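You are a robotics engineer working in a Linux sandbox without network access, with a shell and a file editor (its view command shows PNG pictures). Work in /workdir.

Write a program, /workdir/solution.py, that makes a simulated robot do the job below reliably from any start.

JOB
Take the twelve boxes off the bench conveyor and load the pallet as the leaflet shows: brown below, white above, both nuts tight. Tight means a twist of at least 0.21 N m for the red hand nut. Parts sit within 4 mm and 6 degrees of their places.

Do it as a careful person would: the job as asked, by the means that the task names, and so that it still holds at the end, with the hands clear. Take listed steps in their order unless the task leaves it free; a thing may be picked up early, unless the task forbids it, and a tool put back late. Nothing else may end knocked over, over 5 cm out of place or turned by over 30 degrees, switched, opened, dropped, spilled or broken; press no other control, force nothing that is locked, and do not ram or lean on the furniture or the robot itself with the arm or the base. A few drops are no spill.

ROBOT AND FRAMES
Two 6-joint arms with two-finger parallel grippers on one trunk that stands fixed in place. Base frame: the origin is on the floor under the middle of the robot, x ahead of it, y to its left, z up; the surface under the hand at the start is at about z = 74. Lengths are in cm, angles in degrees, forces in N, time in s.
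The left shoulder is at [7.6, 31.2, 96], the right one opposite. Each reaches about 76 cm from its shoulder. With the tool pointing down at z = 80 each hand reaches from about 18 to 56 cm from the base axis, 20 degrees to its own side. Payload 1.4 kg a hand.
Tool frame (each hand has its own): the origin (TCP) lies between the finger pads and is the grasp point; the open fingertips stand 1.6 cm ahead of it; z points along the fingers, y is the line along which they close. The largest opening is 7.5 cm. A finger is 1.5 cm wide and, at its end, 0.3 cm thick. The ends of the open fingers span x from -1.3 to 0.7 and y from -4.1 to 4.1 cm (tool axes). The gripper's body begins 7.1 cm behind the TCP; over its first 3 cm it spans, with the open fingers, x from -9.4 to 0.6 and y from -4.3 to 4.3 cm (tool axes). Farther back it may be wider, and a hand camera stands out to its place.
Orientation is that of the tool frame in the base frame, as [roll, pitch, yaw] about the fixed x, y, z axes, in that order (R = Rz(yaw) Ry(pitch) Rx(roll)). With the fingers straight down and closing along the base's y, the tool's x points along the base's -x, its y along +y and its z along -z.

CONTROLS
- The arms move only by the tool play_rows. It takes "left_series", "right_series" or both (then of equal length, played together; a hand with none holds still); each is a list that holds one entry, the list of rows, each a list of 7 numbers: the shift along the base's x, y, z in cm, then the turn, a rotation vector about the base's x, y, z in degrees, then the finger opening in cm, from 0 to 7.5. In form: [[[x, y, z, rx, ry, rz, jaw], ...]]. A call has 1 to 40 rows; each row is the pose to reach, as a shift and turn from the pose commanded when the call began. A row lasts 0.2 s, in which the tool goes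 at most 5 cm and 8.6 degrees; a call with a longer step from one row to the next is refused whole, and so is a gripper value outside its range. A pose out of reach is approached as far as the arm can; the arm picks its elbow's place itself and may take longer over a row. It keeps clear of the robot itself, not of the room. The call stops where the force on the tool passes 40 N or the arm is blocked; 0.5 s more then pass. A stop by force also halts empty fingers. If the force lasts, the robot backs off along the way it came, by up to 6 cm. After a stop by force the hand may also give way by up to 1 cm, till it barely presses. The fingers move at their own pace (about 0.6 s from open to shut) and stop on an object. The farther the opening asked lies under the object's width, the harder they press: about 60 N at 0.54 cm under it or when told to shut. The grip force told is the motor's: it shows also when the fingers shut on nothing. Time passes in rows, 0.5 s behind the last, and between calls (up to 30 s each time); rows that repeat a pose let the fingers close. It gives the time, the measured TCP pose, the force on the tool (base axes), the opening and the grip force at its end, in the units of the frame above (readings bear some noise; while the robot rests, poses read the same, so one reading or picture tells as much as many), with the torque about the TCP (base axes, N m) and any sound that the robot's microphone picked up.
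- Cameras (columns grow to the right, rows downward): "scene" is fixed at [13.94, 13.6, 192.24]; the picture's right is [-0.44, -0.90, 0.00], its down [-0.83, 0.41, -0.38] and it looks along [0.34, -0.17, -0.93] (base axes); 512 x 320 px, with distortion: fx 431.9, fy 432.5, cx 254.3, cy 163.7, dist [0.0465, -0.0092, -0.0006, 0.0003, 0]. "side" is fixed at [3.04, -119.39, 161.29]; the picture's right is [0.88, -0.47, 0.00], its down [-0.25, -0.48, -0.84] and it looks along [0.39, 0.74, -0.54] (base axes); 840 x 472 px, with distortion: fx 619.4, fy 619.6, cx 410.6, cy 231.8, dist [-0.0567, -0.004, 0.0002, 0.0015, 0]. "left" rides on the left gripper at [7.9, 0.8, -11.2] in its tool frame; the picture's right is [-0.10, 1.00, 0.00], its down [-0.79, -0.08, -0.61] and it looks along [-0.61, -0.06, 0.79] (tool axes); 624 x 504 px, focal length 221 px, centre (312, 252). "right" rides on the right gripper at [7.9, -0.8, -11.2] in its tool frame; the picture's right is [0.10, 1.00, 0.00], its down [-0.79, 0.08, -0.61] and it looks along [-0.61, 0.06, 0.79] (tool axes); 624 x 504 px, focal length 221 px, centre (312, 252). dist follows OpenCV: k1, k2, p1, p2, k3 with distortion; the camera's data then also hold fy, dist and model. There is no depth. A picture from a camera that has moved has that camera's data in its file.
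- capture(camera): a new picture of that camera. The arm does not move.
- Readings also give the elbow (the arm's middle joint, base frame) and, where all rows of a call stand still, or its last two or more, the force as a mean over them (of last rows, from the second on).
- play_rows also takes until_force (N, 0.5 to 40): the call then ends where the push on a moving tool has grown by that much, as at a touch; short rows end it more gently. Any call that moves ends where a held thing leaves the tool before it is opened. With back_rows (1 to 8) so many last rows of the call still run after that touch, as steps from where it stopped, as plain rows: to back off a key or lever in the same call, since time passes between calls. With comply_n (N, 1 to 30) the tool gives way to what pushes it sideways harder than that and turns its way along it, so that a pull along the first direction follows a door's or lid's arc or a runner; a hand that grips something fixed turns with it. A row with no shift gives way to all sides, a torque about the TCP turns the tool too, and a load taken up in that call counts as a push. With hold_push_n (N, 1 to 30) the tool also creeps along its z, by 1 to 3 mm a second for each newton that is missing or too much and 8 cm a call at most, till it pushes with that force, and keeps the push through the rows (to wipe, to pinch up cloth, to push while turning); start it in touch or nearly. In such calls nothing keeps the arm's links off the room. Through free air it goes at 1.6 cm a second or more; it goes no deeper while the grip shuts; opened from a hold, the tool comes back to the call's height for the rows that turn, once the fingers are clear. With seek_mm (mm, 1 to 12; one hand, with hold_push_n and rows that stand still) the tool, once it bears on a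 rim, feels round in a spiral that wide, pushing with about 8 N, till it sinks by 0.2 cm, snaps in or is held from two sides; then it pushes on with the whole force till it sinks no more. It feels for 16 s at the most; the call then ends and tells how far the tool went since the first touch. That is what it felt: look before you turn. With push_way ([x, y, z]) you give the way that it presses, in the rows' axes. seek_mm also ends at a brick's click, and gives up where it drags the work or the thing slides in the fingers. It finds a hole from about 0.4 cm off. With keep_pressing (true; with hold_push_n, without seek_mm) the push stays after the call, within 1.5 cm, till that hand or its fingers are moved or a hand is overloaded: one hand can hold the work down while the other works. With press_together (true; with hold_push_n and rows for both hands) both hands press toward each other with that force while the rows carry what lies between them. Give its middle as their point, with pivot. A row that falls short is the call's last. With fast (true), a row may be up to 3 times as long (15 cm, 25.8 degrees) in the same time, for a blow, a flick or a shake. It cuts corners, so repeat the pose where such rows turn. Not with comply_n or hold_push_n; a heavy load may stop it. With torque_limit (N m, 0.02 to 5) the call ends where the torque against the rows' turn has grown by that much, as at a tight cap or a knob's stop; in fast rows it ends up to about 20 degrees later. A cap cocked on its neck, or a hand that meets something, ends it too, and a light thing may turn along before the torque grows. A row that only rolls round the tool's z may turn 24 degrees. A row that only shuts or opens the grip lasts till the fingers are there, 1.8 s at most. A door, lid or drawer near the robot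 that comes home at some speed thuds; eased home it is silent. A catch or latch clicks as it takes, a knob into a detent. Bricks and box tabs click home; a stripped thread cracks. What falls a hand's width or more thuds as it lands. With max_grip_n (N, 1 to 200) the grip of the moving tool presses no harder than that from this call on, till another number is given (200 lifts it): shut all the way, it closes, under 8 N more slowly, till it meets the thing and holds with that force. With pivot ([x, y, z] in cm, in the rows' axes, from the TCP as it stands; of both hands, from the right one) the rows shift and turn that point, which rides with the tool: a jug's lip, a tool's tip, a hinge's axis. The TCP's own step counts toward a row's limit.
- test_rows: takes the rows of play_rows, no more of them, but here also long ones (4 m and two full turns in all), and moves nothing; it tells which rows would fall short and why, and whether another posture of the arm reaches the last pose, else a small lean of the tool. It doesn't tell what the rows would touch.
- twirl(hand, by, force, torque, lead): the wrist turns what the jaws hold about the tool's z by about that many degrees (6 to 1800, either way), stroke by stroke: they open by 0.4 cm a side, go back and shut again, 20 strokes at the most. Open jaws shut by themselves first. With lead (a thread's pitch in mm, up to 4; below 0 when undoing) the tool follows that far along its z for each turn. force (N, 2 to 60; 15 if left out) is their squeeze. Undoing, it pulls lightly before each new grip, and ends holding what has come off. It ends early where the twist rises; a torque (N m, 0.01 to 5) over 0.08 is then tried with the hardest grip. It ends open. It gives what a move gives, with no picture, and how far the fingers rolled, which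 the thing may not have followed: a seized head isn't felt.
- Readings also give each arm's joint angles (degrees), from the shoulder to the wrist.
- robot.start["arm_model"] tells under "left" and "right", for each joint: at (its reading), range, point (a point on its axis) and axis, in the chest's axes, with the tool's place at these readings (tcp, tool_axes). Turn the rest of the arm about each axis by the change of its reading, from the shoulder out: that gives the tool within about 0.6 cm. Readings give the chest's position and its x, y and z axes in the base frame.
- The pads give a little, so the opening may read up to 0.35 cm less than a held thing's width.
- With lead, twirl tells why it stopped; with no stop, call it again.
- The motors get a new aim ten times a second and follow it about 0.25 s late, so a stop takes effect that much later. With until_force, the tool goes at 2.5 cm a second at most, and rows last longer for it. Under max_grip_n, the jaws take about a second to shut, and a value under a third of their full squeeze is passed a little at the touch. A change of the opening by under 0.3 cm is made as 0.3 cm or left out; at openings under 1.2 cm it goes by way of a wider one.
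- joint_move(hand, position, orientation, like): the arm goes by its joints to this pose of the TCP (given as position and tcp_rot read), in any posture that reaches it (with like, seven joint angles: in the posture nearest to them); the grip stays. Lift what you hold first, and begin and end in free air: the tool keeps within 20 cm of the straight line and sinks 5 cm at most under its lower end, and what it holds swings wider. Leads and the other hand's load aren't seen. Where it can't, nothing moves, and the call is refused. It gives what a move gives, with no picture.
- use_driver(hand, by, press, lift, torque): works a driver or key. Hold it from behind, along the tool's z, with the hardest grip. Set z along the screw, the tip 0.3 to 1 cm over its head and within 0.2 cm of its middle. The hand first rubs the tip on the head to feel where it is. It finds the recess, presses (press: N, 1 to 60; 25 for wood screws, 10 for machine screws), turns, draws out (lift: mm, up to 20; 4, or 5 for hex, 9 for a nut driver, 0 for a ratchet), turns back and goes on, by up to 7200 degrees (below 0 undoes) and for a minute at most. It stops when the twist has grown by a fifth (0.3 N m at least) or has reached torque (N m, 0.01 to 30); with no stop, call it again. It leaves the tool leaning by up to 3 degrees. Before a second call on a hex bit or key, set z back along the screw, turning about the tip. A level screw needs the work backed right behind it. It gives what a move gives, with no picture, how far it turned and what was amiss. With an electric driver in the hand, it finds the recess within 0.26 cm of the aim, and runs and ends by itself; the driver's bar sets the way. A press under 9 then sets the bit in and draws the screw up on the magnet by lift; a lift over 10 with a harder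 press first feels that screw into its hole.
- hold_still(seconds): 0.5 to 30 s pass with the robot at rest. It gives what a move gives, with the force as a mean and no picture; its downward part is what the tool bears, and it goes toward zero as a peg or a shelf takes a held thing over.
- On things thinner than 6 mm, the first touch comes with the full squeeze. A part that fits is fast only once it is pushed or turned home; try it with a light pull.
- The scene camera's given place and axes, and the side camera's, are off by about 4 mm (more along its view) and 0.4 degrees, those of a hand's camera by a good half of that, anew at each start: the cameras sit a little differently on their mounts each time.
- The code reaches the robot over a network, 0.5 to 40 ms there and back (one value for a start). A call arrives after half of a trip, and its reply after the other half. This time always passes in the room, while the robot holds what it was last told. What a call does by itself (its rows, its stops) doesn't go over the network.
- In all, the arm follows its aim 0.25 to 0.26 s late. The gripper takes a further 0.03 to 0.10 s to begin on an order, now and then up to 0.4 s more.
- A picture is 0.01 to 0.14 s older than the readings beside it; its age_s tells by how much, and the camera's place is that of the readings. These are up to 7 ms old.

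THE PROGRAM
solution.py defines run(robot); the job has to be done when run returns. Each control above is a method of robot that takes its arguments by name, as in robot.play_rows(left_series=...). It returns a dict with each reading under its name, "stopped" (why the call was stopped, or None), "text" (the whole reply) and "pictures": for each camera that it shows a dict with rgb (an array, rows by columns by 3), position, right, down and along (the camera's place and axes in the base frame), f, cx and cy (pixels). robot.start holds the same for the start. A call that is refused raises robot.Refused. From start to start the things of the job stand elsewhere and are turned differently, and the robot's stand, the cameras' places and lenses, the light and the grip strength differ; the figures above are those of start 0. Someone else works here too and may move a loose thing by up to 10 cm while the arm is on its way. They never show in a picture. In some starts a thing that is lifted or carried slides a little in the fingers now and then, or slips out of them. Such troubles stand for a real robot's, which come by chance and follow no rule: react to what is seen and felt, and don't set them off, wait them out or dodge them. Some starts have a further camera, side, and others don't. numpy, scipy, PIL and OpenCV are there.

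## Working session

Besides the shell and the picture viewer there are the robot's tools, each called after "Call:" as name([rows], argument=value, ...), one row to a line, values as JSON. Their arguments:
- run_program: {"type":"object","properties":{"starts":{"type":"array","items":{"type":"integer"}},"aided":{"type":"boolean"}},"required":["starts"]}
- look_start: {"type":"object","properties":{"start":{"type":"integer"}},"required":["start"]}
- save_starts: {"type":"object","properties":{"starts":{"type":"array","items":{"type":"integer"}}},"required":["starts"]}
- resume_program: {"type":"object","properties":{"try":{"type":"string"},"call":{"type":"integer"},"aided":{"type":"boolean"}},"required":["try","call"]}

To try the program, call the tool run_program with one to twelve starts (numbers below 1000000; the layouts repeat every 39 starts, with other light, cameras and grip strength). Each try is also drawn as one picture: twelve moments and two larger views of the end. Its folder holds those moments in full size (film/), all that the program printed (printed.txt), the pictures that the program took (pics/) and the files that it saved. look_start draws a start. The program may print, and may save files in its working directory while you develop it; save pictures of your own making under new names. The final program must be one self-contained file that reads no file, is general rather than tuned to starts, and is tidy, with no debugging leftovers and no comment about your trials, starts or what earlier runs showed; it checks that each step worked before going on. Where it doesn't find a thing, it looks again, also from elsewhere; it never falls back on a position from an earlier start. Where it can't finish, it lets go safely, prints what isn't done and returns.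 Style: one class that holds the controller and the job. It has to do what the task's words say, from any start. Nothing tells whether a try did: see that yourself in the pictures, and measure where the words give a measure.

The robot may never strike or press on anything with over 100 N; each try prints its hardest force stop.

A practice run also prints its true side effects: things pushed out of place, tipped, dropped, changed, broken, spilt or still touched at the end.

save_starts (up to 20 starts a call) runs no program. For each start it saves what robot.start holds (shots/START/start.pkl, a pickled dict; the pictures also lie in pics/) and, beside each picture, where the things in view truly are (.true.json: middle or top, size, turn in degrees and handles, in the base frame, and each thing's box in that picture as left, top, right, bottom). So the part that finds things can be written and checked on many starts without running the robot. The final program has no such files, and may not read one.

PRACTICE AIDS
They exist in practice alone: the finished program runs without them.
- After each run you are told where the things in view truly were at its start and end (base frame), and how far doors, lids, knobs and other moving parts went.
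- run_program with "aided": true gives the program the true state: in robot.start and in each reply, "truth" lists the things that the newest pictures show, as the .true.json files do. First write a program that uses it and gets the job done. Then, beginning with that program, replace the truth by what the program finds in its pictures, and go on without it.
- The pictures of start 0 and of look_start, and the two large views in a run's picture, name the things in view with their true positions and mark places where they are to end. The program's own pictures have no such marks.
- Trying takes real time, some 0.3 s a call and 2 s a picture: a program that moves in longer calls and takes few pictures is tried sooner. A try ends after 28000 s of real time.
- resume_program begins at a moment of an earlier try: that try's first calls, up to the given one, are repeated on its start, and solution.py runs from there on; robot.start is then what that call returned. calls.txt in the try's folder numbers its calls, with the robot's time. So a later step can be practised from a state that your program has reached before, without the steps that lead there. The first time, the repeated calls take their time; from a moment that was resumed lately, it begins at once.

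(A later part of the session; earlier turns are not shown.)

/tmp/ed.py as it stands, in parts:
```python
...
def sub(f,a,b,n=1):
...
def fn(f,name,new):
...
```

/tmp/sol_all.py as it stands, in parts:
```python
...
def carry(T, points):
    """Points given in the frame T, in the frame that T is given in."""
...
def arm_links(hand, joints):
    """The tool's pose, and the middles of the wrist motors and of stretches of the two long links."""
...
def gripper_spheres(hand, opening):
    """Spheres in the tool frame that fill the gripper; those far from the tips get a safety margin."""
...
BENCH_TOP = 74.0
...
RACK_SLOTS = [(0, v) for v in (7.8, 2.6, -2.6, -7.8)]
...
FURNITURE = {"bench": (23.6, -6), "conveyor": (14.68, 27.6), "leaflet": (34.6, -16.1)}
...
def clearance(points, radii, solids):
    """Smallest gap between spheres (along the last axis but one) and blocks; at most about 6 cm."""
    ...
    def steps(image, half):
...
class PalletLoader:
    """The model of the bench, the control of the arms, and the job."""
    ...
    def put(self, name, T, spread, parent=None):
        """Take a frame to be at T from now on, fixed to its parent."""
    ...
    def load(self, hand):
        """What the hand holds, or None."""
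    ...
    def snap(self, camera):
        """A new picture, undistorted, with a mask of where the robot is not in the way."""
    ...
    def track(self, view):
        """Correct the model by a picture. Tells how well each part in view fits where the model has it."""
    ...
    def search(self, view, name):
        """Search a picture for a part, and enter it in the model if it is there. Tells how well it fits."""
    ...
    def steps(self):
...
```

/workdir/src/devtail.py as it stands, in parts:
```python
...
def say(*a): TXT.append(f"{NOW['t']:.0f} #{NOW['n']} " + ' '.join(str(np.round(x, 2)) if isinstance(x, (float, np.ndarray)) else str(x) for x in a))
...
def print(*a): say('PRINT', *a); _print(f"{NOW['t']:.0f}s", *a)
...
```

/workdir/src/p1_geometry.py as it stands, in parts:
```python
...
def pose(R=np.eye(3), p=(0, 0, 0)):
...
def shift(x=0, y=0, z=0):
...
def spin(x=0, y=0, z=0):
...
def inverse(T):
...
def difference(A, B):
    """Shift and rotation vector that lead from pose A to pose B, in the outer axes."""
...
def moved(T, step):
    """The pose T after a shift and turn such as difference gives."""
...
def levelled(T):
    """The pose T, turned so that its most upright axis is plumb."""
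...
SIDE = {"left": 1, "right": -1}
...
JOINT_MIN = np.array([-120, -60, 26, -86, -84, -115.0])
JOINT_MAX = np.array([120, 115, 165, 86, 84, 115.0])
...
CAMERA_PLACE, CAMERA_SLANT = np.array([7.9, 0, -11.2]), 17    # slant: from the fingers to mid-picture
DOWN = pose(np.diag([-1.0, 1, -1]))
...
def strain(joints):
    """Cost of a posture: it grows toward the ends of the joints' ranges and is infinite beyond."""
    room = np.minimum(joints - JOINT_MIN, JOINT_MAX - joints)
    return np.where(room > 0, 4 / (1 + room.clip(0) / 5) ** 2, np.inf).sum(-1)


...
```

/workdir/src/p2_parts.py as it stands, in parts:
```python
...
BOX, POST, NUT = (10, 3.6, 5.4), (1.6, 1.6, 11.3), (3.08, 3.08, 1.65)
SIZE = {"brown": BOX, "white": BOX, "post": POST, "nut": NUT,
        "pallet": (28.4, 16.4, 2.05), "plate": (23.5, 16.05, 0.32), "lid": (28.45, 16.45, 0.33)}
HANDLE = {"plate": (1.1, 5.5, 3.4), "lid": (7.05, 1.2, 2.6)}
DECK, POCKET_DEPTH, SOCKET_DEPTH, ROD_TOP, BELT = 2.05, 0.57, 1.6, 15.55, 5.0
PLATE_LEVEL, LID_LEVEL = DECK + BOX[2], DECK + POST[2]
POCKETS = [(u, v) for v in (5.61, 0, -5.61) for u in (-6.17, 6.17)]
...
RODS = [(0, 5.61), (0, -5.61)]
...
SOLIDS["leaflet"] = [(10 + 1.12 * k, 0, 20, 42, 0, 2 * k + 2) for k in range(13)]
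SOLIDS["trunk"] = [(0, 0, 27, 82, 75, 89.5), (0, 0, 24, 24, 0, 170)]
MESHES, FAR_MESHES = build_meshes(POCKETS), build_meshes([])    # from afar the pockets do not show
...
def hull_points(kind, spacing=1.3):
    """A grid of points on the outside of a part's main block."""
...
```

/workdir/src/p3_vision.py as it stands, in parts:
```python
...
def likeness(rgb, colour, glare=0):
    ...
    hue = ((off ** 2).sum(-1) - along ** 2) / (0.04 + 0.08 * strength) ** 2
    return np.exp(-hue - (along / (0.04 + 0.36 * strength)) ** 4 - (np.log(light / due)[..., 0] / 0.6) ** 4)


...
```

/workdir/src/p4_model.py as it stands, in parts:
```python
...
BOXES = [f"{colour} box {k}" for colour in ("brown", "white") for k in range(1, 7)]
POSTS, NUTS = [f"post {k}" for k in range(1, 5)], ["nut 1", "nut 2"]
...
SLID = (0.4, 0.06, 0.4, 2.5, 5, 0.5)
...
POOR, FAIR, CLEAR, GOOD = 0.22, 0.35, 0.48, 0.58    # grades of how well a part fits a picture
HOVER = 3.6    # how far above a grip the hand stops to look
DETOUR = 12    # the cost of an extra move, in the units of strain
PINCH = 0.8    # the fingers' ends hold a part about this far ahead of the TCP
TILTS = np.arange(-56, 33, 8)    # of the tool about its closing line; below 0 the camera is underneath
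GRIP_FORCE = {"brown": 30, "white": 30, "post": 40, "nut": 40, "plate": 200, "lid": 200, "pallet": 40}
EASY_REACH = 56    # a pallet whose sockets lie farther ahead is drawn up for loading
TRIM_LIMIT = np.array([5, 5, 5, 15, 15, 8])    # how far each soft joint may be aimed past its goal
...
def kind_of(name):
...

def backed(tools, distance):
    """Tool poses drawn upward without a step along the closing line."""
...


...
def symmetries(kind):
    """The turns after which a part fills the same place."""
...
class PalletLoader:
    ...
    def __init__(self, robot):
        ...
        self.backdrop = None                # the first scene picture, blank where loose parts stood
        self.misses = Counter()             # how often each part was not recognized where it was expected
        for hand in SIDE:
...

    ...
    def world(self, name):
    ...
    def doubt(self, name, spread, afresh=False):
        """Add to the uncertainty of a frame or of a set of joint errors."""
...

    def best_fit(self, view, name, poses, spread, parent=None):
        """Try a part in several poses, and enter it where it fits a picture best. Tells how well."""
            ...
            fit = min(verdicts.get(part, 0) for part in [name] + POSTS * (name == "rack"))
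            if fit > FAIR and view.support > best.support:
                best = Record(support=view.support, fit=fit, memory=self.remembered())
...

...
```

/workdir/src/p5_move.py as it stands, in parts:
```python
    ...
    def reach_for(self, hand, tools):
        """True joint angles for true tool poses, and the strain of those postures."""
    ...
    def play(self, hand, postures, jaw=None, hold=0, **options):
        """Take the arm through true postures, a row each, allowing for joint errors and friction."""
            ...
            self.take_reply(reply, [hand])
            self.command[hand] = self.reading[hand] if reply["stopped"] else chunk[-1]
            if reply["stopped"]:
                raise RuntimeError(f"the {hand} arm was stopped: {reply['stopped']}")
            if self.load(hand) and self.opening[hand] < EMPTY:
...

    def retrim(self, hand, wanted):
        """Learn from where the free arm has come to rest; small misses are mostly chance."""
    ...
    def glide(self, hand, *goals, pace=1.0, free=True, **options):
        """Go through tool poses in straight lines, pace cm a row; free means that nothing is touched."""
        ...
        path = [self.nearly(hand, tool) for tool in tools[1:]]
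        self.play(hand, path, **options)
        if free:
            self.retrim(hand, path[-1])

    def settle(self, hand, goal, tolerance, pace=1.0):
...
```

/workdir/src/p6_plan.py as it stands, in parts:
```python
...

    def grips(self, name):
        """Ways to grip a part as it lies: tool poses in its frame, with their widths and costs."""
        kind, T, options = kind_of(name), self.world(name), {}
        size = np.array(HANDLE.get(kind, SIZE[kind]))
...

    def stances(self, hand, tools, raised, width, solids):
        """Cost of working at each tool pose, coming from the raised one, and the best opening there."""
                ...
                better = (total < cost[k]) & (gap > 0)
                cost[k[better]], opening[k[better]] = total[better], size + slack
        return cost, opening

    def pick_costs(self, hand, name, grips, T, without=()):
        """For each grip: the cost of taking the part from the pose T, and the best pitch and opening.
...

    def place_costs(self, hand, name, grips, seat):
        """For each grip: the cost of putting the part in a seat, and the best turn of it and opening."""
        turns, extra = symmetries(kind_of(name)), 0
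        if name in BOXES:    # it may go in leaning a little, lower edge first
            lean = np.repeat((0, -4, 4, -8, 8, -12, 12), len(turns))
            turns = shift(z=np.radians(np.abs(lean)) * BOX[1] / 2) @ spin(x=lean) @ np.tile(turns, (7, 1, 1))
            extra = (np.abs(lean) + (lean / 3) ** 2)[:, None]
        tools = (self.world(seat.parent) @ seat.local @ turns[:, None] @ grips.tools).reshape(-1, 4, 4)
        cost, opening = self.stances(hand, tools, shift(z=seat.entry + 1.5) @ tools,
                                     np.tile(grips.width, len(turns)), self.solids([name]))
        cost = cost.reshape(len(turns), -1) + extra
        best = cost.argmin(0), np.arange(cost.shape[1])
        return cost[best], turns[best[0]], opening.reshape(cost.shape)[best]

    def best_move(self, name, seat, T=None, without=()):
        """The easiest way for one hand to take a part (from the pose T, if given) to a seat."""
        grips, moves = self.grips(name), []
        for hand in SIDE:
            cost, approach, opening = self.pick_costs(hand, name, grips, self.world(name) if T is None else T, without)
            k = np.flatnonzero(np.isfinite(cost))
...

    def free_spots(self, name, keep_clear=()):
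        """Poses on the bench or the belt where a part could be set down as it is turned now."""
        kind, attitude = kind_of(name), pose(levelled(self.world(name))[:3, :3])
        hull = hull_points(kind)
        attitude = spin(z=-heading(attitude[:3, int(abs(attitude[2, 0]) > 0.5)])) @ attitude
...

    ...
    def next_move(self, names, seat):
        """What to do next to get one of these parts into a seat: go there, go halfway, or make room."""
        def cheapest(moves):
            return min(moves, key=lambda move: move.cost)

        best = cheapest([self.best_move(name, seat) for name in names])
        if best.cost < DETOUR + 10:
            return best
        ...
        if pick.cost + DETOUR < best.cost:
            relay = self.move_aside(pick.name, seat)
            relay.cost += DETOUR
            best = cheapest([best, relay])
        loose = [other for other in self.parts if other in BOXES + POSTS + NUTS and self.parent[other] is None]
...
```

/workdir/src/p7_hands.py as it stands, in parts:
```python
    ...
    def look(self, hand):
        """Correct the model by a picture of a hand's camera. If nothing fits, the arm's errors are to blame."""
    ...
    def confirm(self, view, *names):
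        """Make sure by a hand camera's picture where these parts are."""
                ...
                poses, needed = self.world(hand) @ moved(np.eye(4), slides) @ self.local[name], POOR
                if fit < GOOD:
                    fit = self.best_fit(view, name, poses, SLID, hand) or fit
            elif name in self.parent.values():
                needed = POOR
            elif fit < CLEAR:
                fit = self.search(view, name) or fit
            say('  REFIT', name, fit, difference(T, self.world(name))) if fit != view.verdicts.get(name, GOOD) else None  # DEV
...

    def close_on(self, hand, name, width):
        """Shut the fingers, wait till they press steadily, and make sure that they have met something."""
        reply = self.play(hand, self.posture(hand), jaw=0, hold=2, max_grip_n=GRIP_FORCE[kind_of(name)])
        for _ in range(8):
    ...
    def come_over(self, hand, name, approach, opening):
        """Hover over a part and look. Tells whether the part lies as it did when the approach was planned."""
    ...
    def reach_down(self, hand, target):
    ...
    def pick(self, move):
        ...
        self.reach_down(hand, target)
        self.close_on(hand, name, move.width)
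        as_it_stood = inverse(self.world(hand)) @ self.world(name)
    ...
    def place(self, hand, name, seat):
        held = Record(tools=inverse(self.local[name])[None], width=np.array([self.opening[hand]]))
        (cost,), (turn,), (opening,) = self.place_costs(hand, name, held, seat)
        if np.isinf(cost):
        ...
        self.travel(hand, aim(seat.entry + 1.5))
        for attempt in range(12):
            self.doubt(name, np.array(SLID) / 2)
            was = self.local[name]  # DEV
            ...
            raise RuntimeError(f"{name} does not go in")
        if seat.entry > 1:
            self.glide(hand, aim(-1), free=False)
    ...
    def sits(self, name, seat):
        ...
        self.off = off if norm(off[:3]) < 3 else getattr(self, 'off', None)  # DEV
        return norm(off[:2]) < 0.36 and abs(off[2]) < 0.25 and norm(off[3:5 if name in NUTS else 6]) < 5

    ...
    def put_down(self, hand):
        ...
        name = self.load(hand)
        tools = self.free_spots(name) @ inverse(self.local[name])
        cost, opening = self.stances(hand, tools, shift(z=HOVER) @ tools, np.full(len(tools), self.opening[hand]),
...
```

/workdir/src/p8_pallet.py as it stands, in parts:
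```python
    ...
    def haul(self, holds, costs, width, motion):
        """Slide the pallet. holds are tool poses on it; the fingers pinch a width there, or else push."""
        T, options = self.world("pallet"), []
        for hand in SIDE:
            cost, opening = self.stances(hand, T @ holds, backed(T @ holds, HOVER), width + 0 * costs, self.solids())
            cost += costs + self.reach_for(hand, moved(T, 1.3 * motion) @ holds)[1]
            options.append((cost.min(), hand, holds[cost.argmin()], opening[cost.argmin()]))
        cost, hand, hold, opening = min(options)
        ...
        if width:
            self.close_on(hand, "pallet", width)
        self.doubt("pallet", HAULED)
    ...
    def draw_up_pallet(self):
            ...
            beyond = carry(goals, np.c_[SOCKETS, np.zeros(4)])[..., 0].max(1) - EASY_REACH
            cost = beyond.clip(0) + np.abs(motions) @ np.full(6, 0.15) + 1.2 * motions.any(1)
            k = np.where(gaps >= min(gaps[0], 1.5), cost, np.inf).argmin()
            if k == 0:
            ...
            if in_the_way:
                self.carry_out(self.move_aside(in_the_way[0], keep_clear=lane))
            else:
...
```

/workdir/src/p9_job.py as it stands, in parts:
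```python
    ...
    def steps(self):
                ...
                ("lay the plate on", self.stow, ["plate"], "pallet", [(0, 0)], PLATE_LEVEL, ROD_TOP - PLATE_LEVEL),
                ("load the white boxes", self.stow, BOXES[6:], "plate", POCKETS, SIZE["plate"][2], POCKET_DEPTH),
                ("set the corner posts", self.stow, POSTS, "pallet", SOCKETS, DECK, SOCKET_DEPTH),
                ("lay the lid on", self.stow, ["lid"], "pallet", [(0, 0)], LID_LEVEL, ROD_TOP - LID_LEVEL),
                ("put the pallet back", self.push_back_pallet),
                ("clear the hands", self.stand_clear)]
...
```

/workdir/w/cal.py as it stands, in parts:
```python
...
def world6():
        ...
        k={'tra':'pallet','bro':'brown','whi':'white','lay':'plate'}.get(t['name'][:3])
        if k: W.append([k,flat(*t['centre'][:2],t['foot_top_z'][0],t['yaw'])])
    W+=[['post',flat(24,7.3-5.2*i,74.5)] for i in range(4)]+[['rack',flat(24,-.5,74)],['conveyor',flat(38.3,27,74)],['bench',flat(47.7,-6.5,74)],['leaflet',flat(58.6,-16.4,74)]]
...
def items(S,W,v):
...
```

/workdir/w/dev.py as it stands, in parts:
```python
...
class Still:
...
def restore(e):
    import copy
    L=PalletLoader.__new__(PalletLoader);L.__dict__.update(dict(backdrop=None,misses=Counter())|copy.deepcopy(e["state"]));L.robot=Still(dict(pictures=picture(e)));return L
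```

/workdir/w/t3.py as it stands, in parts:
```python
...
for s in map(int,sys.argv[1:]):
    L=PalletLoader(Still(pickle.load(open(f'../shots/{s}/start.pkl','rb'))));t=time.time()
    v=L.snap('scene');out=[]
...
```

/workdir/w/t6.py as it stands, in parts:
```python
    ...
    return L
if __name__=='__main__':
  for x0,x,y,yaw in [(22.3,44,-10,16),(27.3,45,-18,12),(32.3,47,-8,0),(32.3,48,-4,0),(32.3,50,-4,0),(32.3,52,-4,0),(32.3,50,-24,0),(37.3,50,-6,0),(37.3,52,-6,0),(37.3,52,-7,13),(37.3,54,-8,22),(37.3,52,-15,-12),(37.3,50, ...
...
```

```bash
cd /workdir/w; cat > t25.py <<'E'
from dev import *
o=pickle.load(open('../runs/021_start4/tests.pkl','rb'))
q=np.array([x[0] for x in o]);bad=np.array(['meet' in x[2] for x in o])
tool,links=arm_links('right',q);sp=gripper_spheres('right',7.5)
m=np.concatenate([carry(tool,sp[:,:3]),links[:,:1]],1);r=np.r_[sp[:,3],5]
rnd=np.random.default_rng(0)
def ev(p):
    sol=[(np.eye(3),-np.c_[[0,(y0+y1)/2,(lo+hi)/2]],np.c_[[a,abs(y1-y0)/2,abs(hi-lo)/2]]) for a,y0,y1,lo,hi in p.reshape(-1,5)];g=clearance(m,r,sol)
    return (1/(1+np.exp(-g[bad]/.3))).sum()*2+(1/(1+np.exp(g[~bad]/.3))).sum(),(bad&(g>0)).sum(),(~bad&(g<0)).sum(),g[bad].max()
for t in range(3):
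    p=np.array([15,-38,-22,75,90,12,-41,0,75,90.]);b=ev(p)
    for i in range(2500):
        c=p+rnd.normal(size=10)*(rnd.random(10)<.3)*rnd.choice([.4,1.5,4]);e=ev(c)
        if e[0]<b[0]: p,b=c,e
    print(p,b)
E
python t25.py
```

```text
[ 16.19 -44.85  -2.05  73.83  85.01  11.59 -34.95  -4.46  65.46  97.73] (np.float64(42.03057967263045), np.int64(3), np.int64(28), np.float64(0.9919204582817274))
[ 16.2  -44.67  -1.66  47.12  85.05  11.62 -34.83   1.19  55.32  97.76] (np.float64(42.11163025937854), np.int64(3), np.int64(28), np.float64(0.9537066989836707))
[ 11.76 -34.84 -25.97  56.07  97.93  16.09 -44.92  -1.91  63.55  85.71] (np.float64(37.282143356951224), np.int64(6), np.int64(22), np.float64(2.1680139880466602))
```

```bash
cd /workdir/w; python - <<'E'
from ed import *
# geometry
sub('p2_parts.py','SOLIDS["trunk"] = [(0, 0, 27, 82, 75, 89.5), (0, 0, 24, 24, 0, 170)]','SOLIDS["trunk"] = [(0, 0, 32.6, 90, 60, 85.3), (0, 0, 23.5, 70, 60, 98), (0, 0, 24, 24, 0, 170)]')
sub('p2_parts.py','PLATE_LEVEL, LID_LEVEL = DECK + BOX[2], DECK + POST[2]','''PLATE_LEVEL, LID_LEVEL, NUT_LEVEL = 7.55, 13.53, 13.9
THREAD_RUN = 0.72    # a nut that is dropped on a rod rests this far above the lid''')
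sub('p2_parts.py','"lid": (7.05, 1.2, 2.6)','"lid": (7.05, 1.3, 2.7)')
sub('p1_geometry.py','room = np.minimum(joints - JOINT_MIN, JOINT_MAX - joints)','room = np.minimum((joints - JOINT_MIN) / (1, 1, 2, 1, 1, 1), JOINT_MAX - joints)')
sub('p3_vision.py','''    return np.exp(-hue - (along / (0.04 + 0.36 * strength)) ** 4 - (np.log(light / due)[..., 0] / 0.6) ** 4)''','''    shading = np.log(light / due)[..., 0] / np.maximum(0.6, 0.3 + 3 * strength)
    return np.exp(-hue - (along / (0.04 + 0.36 * strength)) ** 4 - shading ** 4)''')
# model
sub('p4_model.py','''        self.misses = Counter() ''','''        self.balked = []                    # tool poses at which something went wrong
        self.misses = Counter() ''')
sub('p4_model.py','def best_fit(self, view, name, poses, spread, parent=None):','def best_fit(self, view, name, poses, spread, parent=None, least=FAIR):')
sub('p4_model.py','if fit > FAIR and view.support > best.support:','if fit > least and view.support > best.support:')
sub('p4_model.py','TILTS = np.arange(-56, 33, 8) ','TILTS = np.arange(-56, 41, 8) ')
sub('p4_model.py','''EASY_REACH =''','''SNUG, TIGHT = 0.17, 0.42    # twist of a nut that meets the lid, and of one that is done: twice what is asked
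WRIST_STIFFNESS = 0.145    # N m for each degree that the hand turns less than told
EASY_REACH =''')
sub('p7_hands.py','''                if fit < GOOD:
                    fit = self.best_fit(view, name, poses, SLID, hand) or fit''','''                if fit < CLEAR:
                    fit = self.best_fit(view, name, poses, SLID, hand, max(FAIR, fit + 0.12)) or fit''')
sub('p5_move.py','''            self.command[hand] = self.reading[hand] if reply["stopped"] else chunk[-1]
            if reply["stopped"]:
                raise RuntimeError(f"the {hand} arm was stopped: {reply['stopped']}")''','''            stopped = reply["stopped"] or "out of reach" * ("out of reach" in reply["text"])
            self.command[hand] = self.reading[hand] if stopped else chunk[-1]
            if stopped:
                raise RuntimeError(f"the {hand} arm was stopped: {stopped}")''')
# planning
sub('p6_plan.py','''    def grips(self, name):
        """Ways to grip a part as it lies: tool poses in its frame, with their widths and costs."""
        kind, T, options = kind_of(name), self.world(name), {}''','''    def grips(self, name, T):
        """Ways to grip a part in the pose T: tool poses in its frame, with their widths and costs."""
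        kind, options = kind_of(name), {}''')
sub('p6_plan.py','''                cost[k[better]], opening[k[better]] = total[better], size + slack
''','''                cost[k[better]], opening[k[better]] = total[better], size + slack
        for T in self.balked:
            cost += 4 * (norm((tools - T)[:, :3] * (2.5, 2.5, 2.5, 0.15), axis=(1, 2)) < 1)
''')
fn('p6_plan.py','place_costs','''
    def place_costs(self, hand, name, grips, seat):
        """For each grip: the cost of putting the part in a seat, and the best turn of it and opening."""
        turns, extra = symmetries(kind_of(name)), 0
        if name in BOXES:    # it may go in leaning a little, lower edge first
            lean = np.repeat((0, -4, 4, -8, 8, -12, 12), len(turns))
            turns = shift(z=np.radians(np.abs(lean)) * BOX[1] / 2) @ spin(x=lean) @ np.tile(turns, (7, 1, 1))
            extra = (np.abs(lean) + (lean / 3) ** 2)[:, None]
        T, solids = self.world(seat.parent) @ seat.local, self.solids([name])
        tools = (T @ turns[:, None] @ grips.tools).reshape(-1, 4, 4)
        raised = shift(z=0 if self.parent[name] == hand else seat.entry + 1.5) @ tools
        cost, opening = self.stances(hand, tools, raised, np.tile(grips.width, len(turns)), solids)
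        if name in POSTS:    # it is better if the camera sees the foot go in
            sight = np.linspace(T[:3, 3] + (0, 0, seat.entry + 1), carry(tools, CAMERA_PLACE[None])[:, 0], 12, axis=1)
            cost += 4 * (clearance(sight, 0, solids) < 0.2)
        cost = cost.reshape(len(turns), -1) + extra
        best = cost.argmin(0), np.arange(cost.shape[1])
        return cost[best], turns[best[0]], opening.reshape(cost.shape)[best]
''')
sub('p6_plan.py','''        grips, moves = self.grips(name), []
        for hand in SIDE:
            cost, approach, opening = self.pick_costs(hand, name, grips, self.world(name) if T is None else T, without)''','''        T = self.world(name) if T is None else T
        grips, moves = self.grips(name, T), []
        for hand in SIDE:
            cost, approach, opening = self.pick_costs(hand, name, grips, T, without)''')
sub('p6_plan.py','''    def free_spots(self, name, keep_clear=()):
        """Poses on the bench or the belt where a part could be set down as it is turned now."""
        kind, attitude = kind_of(name), pose(levelled(self.world(name))[:3, :3])
        hull = hull_points(kind)''','''    def free_spots(self, name, attitude, keep_clear=()):
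        """Poses on the bench or the belt where a part could be set down, with the same side up as in attitude."""
        hull, attitude = hull_points(kind_of(name)), pose(levelled(attitude)[:3, :3])''')
sub('p7_hands.py','self.free_spots(name) @','self.free_spots(name, self.world(name)) @')
fn('p6_plan.py','move_aside','''
    def move_aside(self, name, seat=None, keep_clear=(), attitude=None):
        """The easiest move of a part to a free spot, from which it can go on to the seat."""
        T = self.world(name)
        attitude = T if attitude is None else attitude
        first, second = self.grips(name, T), self.grips(name, attitude)
        spots, coming, going = self.free_spots(name, attitude, keep_clear), [], []
        for hand in SIDE:
            come, go = (self.reach_for(hand, shift(z=HOVER) @ spots[:, None] @ g.tools)[1] for g in (first, second))
            coming.append((come + self.pick_costs(hand, name, first, T)[0]).min(1))
            going.append((go + second.cost + (self.place_costs(hand, name, second, seat)[0] if seat else 0)).min(1))
        bound, best = np.min(coming, 0) + np.min(going, 0), Record(cost=np.inf)
        for _ in range(12):
            if bound.min(initial=np.inf) + 2 >= best.cost:
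                break
            spot = spots[bound.argmin()]
            move = self.best_move(name, Record(parent=None, local=spot, entry=0))
            if move.cost < best.cost:
                move.cost += self.best_move(name, seat, spot).cost
                best = cheapest([best, move])
            bound[norm(spots[:, :3, 3] - spot[:3, 3], axis=1) < 1.4] = np.inf
        return best

    def halfway(self, name, seat):
        """The best first of several moves to a seat. A box that lies on its side is first stood on an end."""
        T, stages, moves = self.world(name), [(np.eye(4), seat, 1)], []
        if (T @ symmetries(kind_of(name)))[:, 2, 2].max() < 0.7:
            stages.append((T, None, 5))
            if name in BOXES and abs(T[2, 0]) < 0.7:
                stages += [(spin(y=turn), None, 3) for turn in (-90, 90)]
        for attitude, goal, detours in stages:
            moves.append(self.move_aside(name, goal, attitude=attitude))
            moves[-1].cost += detours * DETOUR
        return cheapest(moves)
''')
sub('p6_plan.py','''        def cheapest(moves):
            return min(moves, key=lambda move: move.cost)

''','')
sub('p6_plan.py','''            relay = self.move_aside(pick.name, seat)
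            relay.cost += DETOUR
            best = cheapest([best, relay])''','''            best = cheapest([best, self.halfway(pick.name, seat)])''')
sub('p4_model.py','''def backed(tools''','''def cheapest(moves):
    return min(moves, key=lambda move: move.cost)


def backed(tools''')
# hands
sub('p7_hands.py','for attempt in range(12):\n            self.doubt(name, np.array(SLID) / 2)','for attempt in range(6):\n            self.doubt(name, np.array(SLID) / 2)')
sub('p7_hands.py','if seat.entry > 1:','if seat.entry > POCKET_DEPTH:')
sub('p7_hands.py','''        return norm(off[:2]) < 0.36 and abs(off[2]) < 0.25 and norm(off[3:5 if name in NUTS else 6]) < 5''','''        if name in NUTS:
            return norm(off[:2]) < 0.6 and -THREAD_RUN - 0.5 < off[2] < 0.5 and norm(off[3:5]) < 12
        return norm(off[:2]) < 0.36 and -0.5 < off[2] < 0.25 and norm(off[3:]) < 5''')
sub('p7_hands.py','''    def close_on(self, hand, name, width):''','''    def close_on(self, hand, name, width, force):''')
sub('p7_hands.py','max_grip_n=GRIP_FORCE[kind_of(name)])','max_grip_n=force)')
sub('p7_hands.py','self.close_on(hand, name, move.width)','self.close_on(hand, name, move.width, GRIP_FORCE[kind_of(name)])')
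sub('p8_pallet.py','self.close_on(hand, "pallet", width)','self.close_on(hand, "pallet", width, GRIP_FORCE["pallet"])')
sub('p4_model.py','GRIP_FORCE = {"brown": 30, "white": 30, "post": 40, "nut": 40, "plate": 200, "lid": 200, "pallet": 40}','FULL_GRIP = 200\nGRIP_FORCE = {"brown": 30, "white": 30, "post": 40, "nut": 40, "plate": FULL_GRIP, "lid": FULL_GRIP, "pallet": 40}')
# pallet
sub('p8_pallet.py','''            cost += costs + self.reach_for(hand, moved(T, 1.3 * motion) @ holds)[1]
''','''            ends = moved(T, 1.3 * motion) @ holds
            cost += costs + self.stances(hand, moved(T, motion) @ holds, ends, width + 0 * costs, others)[0]
''')
sub('p8_pallet.py','''        T, options = self.world("pallet"), []
''','''        T, options = self.world("pallet"), []
        others = [(R, p, half + 1) for R, p, half in self.solids([name for name in self.parts if name not in POSTS])]
''')
sub('p8_pallet.py','''            cost = beyond.clip(0) + np.abs(motions) @ np.full(6, 0.15) + 1.2 * motions.any(1)
''','''            askew = (np.abs(difference(self.home, goals)[:, 5]) - 10).clip(0)
            cost = beyond.clip(0) + 0.5 * askew + np.abs(motions) @ np.full(6, 0.15) + 1.2 * motions.any(1)
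''')
open('/workdir/src/p8a_nuts.py','w').write('''
    # ---- tightening

    def best_stroke(self, name, seat):
        """The easiest way to turn a nut: the hand, and its poses along one stroke in the pallet's frame."""
        strokes, yaws = [], -np.arange(0, 360, 7.5)
        for hand, tilt in product(SIDE, range(0, 33, 4)):
            holds = seat.local @ spin(z=yaws) @ shift(z=1.25 + tilt / 90) @ spin(y=tilt) @ DOWN @ shift(z=-PINCH)
            tools = self.world("pallet") @ holds
            cost, _ = self.stances(hand, tools, shift(z=1) @ tools, np.full(len(yaws), NUT[0]), self.solids([name]))
            for first, count in product(range(len(yaws)), (6, 12, 18, 24)):
                k = (first + np.arange(count + 1)) % len(yaws)
                strokes.append(Record(cost=cost[k].max() + 120 / count + (tilt / 14) ** 2, hand=hand, holds=holds[k]))
        stroke = cheapest(strokes)
        say('STROKE', name, stroke.hand, stroke.cost, len(stroke.holds), stroke.holds[0, :3, 2])  # DEV
        if np.isinf(stroke.cost):
            raise RuntimeError(f"no arm can turn {name}")
        return stroke

    def turn_once(self, hand, name, tools):
        """Grip a nut, turn it through the tool poses or till it is tight, and go back. Tells angle and twist."""
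        self.close_on(hand, name, NUT[0], FULL_GRIP)
        done = twist = 0
        while done < len(tools) - 1 and twist < TIGHT:
            ahead = tools[done + 1:done + (5 if twist < SNUG else 2)]
            reply = self.glide(hand, *shift(z=-0.2) @ ahead, pace=2, free=False)
            done += len(ahead)
            lag = difference(tools[done], self.world(hand))[5]
            twist = (WRIST_STIFFNESS * lag + reply[hand + "_torque"][2]) / 2
            say('  turn', done, difference(tools[done], self.world(hand)), np.array(reply[hand + "_torque"]), twist, self.opening[hand])  # DEV
        self.glide(hand, self.world(hand), jaw=NUT[0] + 2.2, hold=1, free=False)
        self.glide(hand, *tools[done::-1], pace=2, hold=1)
        return abs(difference(tools[0], tools[1])[5]) * done, twist

    def tighten(self, rod):
        """Run the nut on a rod down and tighten it. It is done when a fresh grip meets the same twist again."""
        seat = Record(parent="pallet", local=shift(*rod, NUT_LEVEL))
        name = min(NUTS, key=lambda nut: norm((self.world(nut) - self.world("pallet") @ seat.local)[:3, 3]))
        stroke = self.best_stroke(name, seat)
        hand, turned, twists = stroke.hand, 0, [0]
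        approach = inverse(self.world(name)) @ self.world("pallet") @ stroke.holds[0]
        self.come_over(hand, name, approach, NUT[0] + 2.2)
        self.reach_down(hand, self.world("pallet") @ stroke.holds[0])
        while min(twists[-2:]) < TIGHT:
            if turned > 8 * 360:
                raise RuntimeError(f"{name} does not get tight")
            angle, twist = self.turn_once(hand, name, self.world("pallet") @ stroke.holds)
            turned += angle
            twists.append(twist)
            self.doubt(name, (0.02, 0.02, angle / 1500, 0.5, 0.5, 0))
            if turned % 360 < angle or twist >= TIGHT:
                self.confirm(self.look(hand), name)
                say('  height', turned, self.local[name][:3, 3] - seat.local[:3, 3])  # DEV
        if self.local[name][2, 3] > NUT_LEVEL + THREAD_RUN / 2:
            raise RuntimeError(f"{name} sticks above the lid")
        print(f"{name} holds a twist of {twists[-1]:.2f} N m")
''')
sub('p5_move.py','''        self.play(hand, path, **options)
        if free:
            self.retrim(hand, path[-1])
''','''        reply = self.play(hand, path, **options)
        if free:
            self.retrim(hand, path[-1])
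        return reply
''')
sub('p9_job.py','''                ("put the pallet back"''','''                ("put the nuts on", self.stow, NUTS, "pallet", RODS, NUT_LEVEL + THREAD_RUN, NUT[2] - THREAD_RUN),
                ("tighten the first nut", self.tighten, RODS[0]),
                ("tighten the second nut", self.tighten, RODS[1]),
                ("put the pallet back"''')
sub('p9_job.py','"plate", POCKETS, SIZE["plate"][2], POCKET_DEPTH','"plate", POCKETS, SIZE["plate"][2], POCKET_DEPTH')
E
sed -i 's/dict(backdrop=None,misses=Counter())/dict(backdrop=None,misses=Counter(),balked=[])/' dev.py; ls ../src; grep -n "p\[0-9\]" ../src/build.sh dev.py | head -3; ls ../src/p[0-9]*.py
```

```text
_res.py
build.sh
devtail.py
p1_geometry.py
p2_parts.py
p3_vision.py
p4_model.py
p5_move.py
p6_plan.py
p7_hands.py
p8_pallet.py
p8a_nuts.py
p9_job.py
x1.py
x2.py
x3.py
x4.py
../src/build.sh:4:if [ "$1" = final ]; then cat p[0-9]*.py | grep -v '# DEV$' > ../solution.py; else cat p[0-9]*.py devtail.py ${1:-x_all.py} > ../solution.py; fi
dev.py:6:open('/tmp/sol_all.py','w').write(''.join(open(f).read() for f in sorted(glob.glob('/workdir/src/p[0-9]*.py'))))
../src/p1_geometry.py
../src/p2_parts.py
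../src/p3_vision.py
../src/p4_model.py
../src/p5_move.py
../src/p6_plan.py
../src/p7_hands.py
../src/p8_pallet.py
../src/p8a_nuts.py
../src/p9_job.py
```

```bash
cd /workdir/w; python - <<'E'
from ed import *
sub('p8_pallet.py','''        T, options = self.world("pallet"), []
        others = [(R, p, half + 1) for R, p, half in self.solids([name for name in self.parts if name not in POSTS])]
''','''        T, others, options = self.world("pallet"), self.solids(["pallet"]), []
        ends, overshot = (moved(T, share * motion) @ holds for share in (1, 1 + 1.5 / norm(motion[:3]).clip(1)))
''')
sub('p8_pallet.py','''            ends = moved(T, 1.3 * motion) @ holds
            cost += costs + self.stances(hand, moved(T, motion) @ holds, ends, width + 0 * costs, others)[0]
''','''            cost += costs + self.stances(hand, ends, overshot, width + 0 * costs, others)[0]
''')
E
cat t18.py; ls *.pkl; ls ../shots | wc -l
```

```text
# plan the haul for every layout from the truth
from dev import *
from t6 import base
class Stop(Exception): pass
def say(*a):
    if a[0]=='HAUL': out.append(f"{a[1][0]} d{a[2][[0,5]]} p{a[5].round(1)} c{a[4]:.0f} z{a[6]}");L.d=a[2];raise Stop
S.say=say
for s in map(int,sys.argv[1:]):
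    t=truth(s);p=[x for x in t if 'pallet' in x['name']][0];po=max([x['centre'] for x in t if 'post' in x['name']],key=lambda c:c[1])
    L=base(po[0]-1.7,po[1]-7.8+21.5);L.put('pallet',shift(*p['centre'][:2],74)@spin(z=p['yaw']),.1);L.home=L.world('pallet');out=[];L.d=np.zeros(6)
    for n in NUTS: L.put(n,shift(0,90,74),.1)
    try: L.draw_up_pallet()
    except Stop: pass
    L.local['pallet']=moved(L.local["pallet"],L.d)
    for st in L.steps()[2:7]:
      cs=[]
      for n,seat in zip(st[2],L.seats(*st[3:])):
        L.put(n,shift(0,90,74),.1);g=L.grips(n)
        cs.append(min((L.place_costs(h,n,g,seat)[0]+g.cost).min() for h in SIDE))
        L.put(n,L.world(seat.parent)@seat.local,.1,seat.parent)
      out.append('%.0f'%max(cs))
    try: L.push_back_pallet()
    except Stop: pass
    print(s,round(L.world('pallet')[0,3]),*out)
cal0.pkl
cal1.pkl
cal2.pkl
free.pkl
verd0.pkl
verd1.pkl
39
```

```bash
cd /workdir/w; sed -n '/def base/,/return/p' t6.py; cat > mkworlds.py <<'E'
from dev import *
from t6 import base
S.say=lambda *a:0
W={}
for s in range(39):
    t=truth(s);po=max([x['centre'] for x in t if 'post' in x['name']],key=lambda c:c[1])
    st=pickle.load(open(f'../shots/{s}/start.pkl','rb'));L=PalletLoader(Still(st));w={}
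    L.put("bench", shift(54, -18, BENCH_TOP), 0.1);v=L.snap('scene')
    R=shift(po[0],po[1]-7.8,74);L.put('rack',R,.1)
    for f,pl in FURNITURE.items(): L.put(f,R@shift(*pl),.1,'rack')
    for p,sl in zip(POSTS,RACK_SLOTS): L.put(p,R@shift(*sl,.45),.1,'rack')
    k=Counter()
    for x in t:
        kind=[n for n in ('pallet','layer','brown','white') if n in x['name']]
        if not kind: continue
        kind=kind[0];k[kind]+=1;n={'pallet':'pallet','layer':'plate'}.get(kind,f'{kind} box {k[kind]}')
        L.put(n,shift(*x['centre'][:2],x['foot_top_z'][0])@spin(z=x['yaw']),.1)
    L.track(v);miss=[]
    for n in ['lid']+NUTS:
        if not L.search(v,n): miss.append(n);L.put(n,R@{'lid':shift(23,-36)@spin(z=90),'nut 1':shift(0,-16),'nut 2':shift(3,-21)}[n],.1)
    W[s]={n:(L.world(n),L.parent[n]) for n in L.parts};print(s,len(W[s]),miss,end='; ',flush=True)
pickle.dump(W,open('worlds.pkl','wb'))
E
time python mkworlds.py
cat > dry.py <<'E'
# plan the whole job for layouts without the robot
from dev import *
W=pickle.load(open('/workdir/w/worlds.pkl','rb'));st0=pickle.load(open('/workdir/shots/0/start.pkl','rb'))
class Stop(Exception): pass
class Dry(PalletLoader):
    def carry_out(L,m):
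        if np.isinf(m.cost): raise RuntimeError('inf')
        L.out.append(f"{m.name[0]}{m.name[-1]}{'' if m.seat.parent else '~'}{m.hand[0].upper()}{m.cost:.0f}");L.put(m.name,L.world(m.seat.parent)@m.seat.local,.1,m.seat.parent);L.moves.append(m)
    def examine(L,*a): pass
    def come_over(L,*a): raise Stop
    def haul(L,holds,costs,width,motion):
        try: super().haul(holds,costs,width,motion)
        except Stop: L.local['pallet']=moved(L.local['pallet'],motion)
def world(s):
    L=Dry(Still(st0));L.out=[];L.moves=[]
    def say(*a):
        if a[0]=='HAUL': L.out.append(f"H{a[1][0].upper()}{a[2][0]:.0f}:{a[4]:.0f}")
        if a[0]=='STROKE': L.out.append(f"S{a[2][0].upper()}{a[3]:.0f}/{(a[4]-1)*7.5:.0f}/t{np.degrees(np.arccos(-a[5][2])):.0f}")
    S.say=say
    for n in sorted(W[s],key=lambda n:n!='rack'): L.put(n,W[s][n][0],.1,W[s][n][1])
    L.home=L.world('pallet');return L
def go(L,steps):
    for st in steps:
        try: st[1](*st[2:])
        except Stop: pass
        except RuntimeError as e: L.out.append('FAIL '+str(e));break
if __name__=='__main__':
    for s in map(int,sys.argv[1:]):
        L=world(s);t=time.time();go(L,L.steps()[1:-1]);print(s,*L.out,f'({time.time()-t:.0f}s)',flush=True)
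E
(python dry.py 0 2 4 7 11 13 14 > /tmp/o1 2>&1 &  python dry.py 16 19 20 21 26 33 38 > /tmp/o2 2>&1; wait); cat /tmp/o1 /tmp/o2
```

```text
def base(x0=37.3,y0=16):
    L=PalletLoader(Still(pickle.load(open('../shots/0/start.pkl','rb'))));T=shift(x0+1.7,y0-21.5,74);L.put('rack',T,.1)
    for f,p in FURNITURE.items(): L.put(f,T@shift(*p),.1,'rack')
    for n,p in zip(POSTS,RACK_SLOTS): L.put(n,T@shift(*p,.45),.1,'rack')
    return L
0 25 ['nut 2']; 1 25 ['lid']; 2 25 ['nut 2']; 3 25 ['nut 2']; 4 25 ['lid']; 5 25 ['lid', 'nut 2']; 6 25 ['lid']; 7 25 ['nut 2']; 8 25 ['nut 2']; 9 25 ['nut 2']; 10 25 ['lid']; 11 25 ['nut 1', 'nut 2']; 12 25 ['nut 2']; 13 25 ['lid', 'nut 2']; 14 25 []; 15 25 []; 16 25 ['nut 1', 'nut 2']; 17 25 ['lid']; 18 25 ['nut 1', 'nut 2']; 19 25 ['lid', 'nut 2']; 20 25 ['nut 2']; 21 25 ['lid']; 22 25 []; 23 25 ['lid', 'nut 2']; 24 25 ['lid', 'nut 2']; 25 25 []; 26 25 []; 27 25 ['lid', 'nut 2']; 28 25 ['nut 2']; 29 25 ['lid', 'nut 1', 'nut 2']; 30 25 ['lid', 'nut 2']; 31 25 ['lid', 'nut 1', 'nut 2']; 32 25 ['nut 1', 'nut 2']; 33 25 ['nut 2']; 34 25 ['nut 2']; 35 25 ['nut 1', 'nut 2']; 36 25 ['nut 2']; 37 25 ['nut 2']; 38 25 []; 0 HR-9:3 b5L11 b4R9 b1L7 b2L19 w5~L4 b6L23 w3~L9 b3~L46 b3R16 peR6 w5L4 w3R7 w4L4 w1L14 w2L4 w6L24 p1L4 p4R14 p2L4 p3R4 ldR9 n1R4 n2R4 SLinf/45/t0 FAIL no arm can turn nut 1 (57s)
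2 n1~R12 n2~R12 HR-9:2 b4R21 b5R6 b1L10 b2~L21 b2R6 b6L21 w3~L8 b3~L36 b3R6 peR5 w4R7 w1R16 w2L9 w3~L17 w3R4 w5L7 w6~L42 w6R4 p3R15 p2R14 p1L4 p4R4 ldR9 n2R6 n1R5 SLinf/45/t0 FAIL no arm can turn nut 2 (56s)
4 b5R6 b4R7 b3L5 b6R11 b1L5 b2R16 peR5 w5R3 w2R9 w1L5 w6R16 w3L4 w4L11 p1L5 p4R3 p3R6 p2R2 ldR5 n2R3 n1R4 SLinf/45/t0 FAIL no arm can turn nut 2 (31s)
7 n2~R11 HR-8:3 b4R21 b5R6 b1L14 b2~L22 b2R6 b6L18 w3~L11 b3~L35 b3R6 peR5 w4R7 w1R9 w2L10 w5R21 w3L7 w6~L42 w6R6 p2R18 p1R14 p3L4 p4R4 ldR12 n1R5 n2R5 SLinf/45/t0 FAIL no arm can turn nut 1 (45s)
11 n2~R14 HR-8:3 b5L5 b4R6 b1L6 b2L10 b6L15 w3~L5 b3L24 peR6 w3L4 w4R14 w5L4 w1L10 w2L3 w6L16 p1L4 p4R4 p2L3 p3R3 ldR6 n1R6 n2R5 SLinf/45/t0 FAIL no arm can turn nut 1 (42s)
13 n1~R10 n2~R11 HR-9:3 b4R21 b5R5 b1L8 b2~L22 b2R6 b6L23 w3~L8 b3~L36 b3R6 peR5 w5L8 w4R6 w3L8 w1R13 w2L5 w6L32 p1L7 p4R14 p2L4 p3R4 ldR12 n1R6 n2R5 SLinf/45/t0 FAIL no arm can turn nut 1 (52s)
14 n1~R15 n2~R12 HR-6:3 b1L20 b4R8 b5L6 b2~L24 b2R8 b6L20 w3~L9 b3~L38 b3R8 peR6 w2L9 w4R6 w3L7 w1~L20 w1R7 w5L7 w6L26 p1L8 p4R14 p2L4 p3R4 ldR11 n1R6 n2R5 SLinf/45/t0 FAIL no arm can turn nut 1 (37s)
16 FAIL inf (1s)
19 n1~R9 n2~R10 HR-10:2 b4R9 b1R5 b5R10 b2~L23 b2R4 b6L22 w3~L11 b3~L36 b3R5 peR5 w4R6 w1R14 w2L10 w5R15 w3L7 w6~L41 w6R8 p2R14 p3R14 p1L4 p4R4 ldR12 n2R6 n1R5 SLinf/45/t0 FAIL no arm can turn nut 2 (57s)
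20 b2L5 b5R4 b4L4 b3L10 b1L6 b6R12 peR17 w5L3 w2R15 w1L4 w3L8 w6L4 w4L7 p1L3 p3R2 p2L5 p4R2 ldR6 n1R4 n2R4 SLinf/45/t0 FAIL no arm can turn nut 1 (38s)
21 HR-2:2 b4R13 b5R5 b1R9 b2~L22 b2R5 b6L22 w3~L9 b3~L42 b3R5 peR5 w4R6 w1R10 w2L9 w5R16 w3L7 w6~L42 w6R3 p2R15 p4R14 p1L4 p3R4 ldR12 n1R4 n2R4 SR8/180/t0 SLinf/45/t0 FAIL no arm can turn nut 1 (44s)
26 n1~R12 n2~R11 HR-10:3 b1L9 b4R12 b5L5 b2L21 b6L17 w3~L8 b3L41 peR6 w1L6 w3R13 w2L5 w4R12 w5L7 w6L24 p1L6 p4R14 p2L4 p3R4 ldR13 n2R7 n1R5 SLinf/45/t0 FAIL no arm can turn nut 2 (50s)
33 n1~R10 n2~R11 HR-8:2 b4R3 b5R5 b1R8 b2L14 b6R16 b3L20 peR5 w4R3 w5R3 w1R10 w2R7 w3R17 w6L19 p1R9 p2L7 p4R2 p3R2 ldR7 n2R5 n1R5 SLinf/45/t0 FAIL no arm can turn nut 2 (43s)
38 n1~R11 HR-8:2 b4R12 b5R4 b1R9 b2~L21 b2R4 w3~L11 b3L26 w5~L9 b6R22 peR5 w1L8 w4R9 w5L9 w2R12 w3L7 w6~L36 w6R5 p1L8 p3R14 p2L5 p4R3 ldR13 n2R5 n1R5 SLinf/45/t0 FAIL no arm can turn nut 2 (53s)
real	1m14.248s
user	1m48.419s
sys	0m2.021s
```

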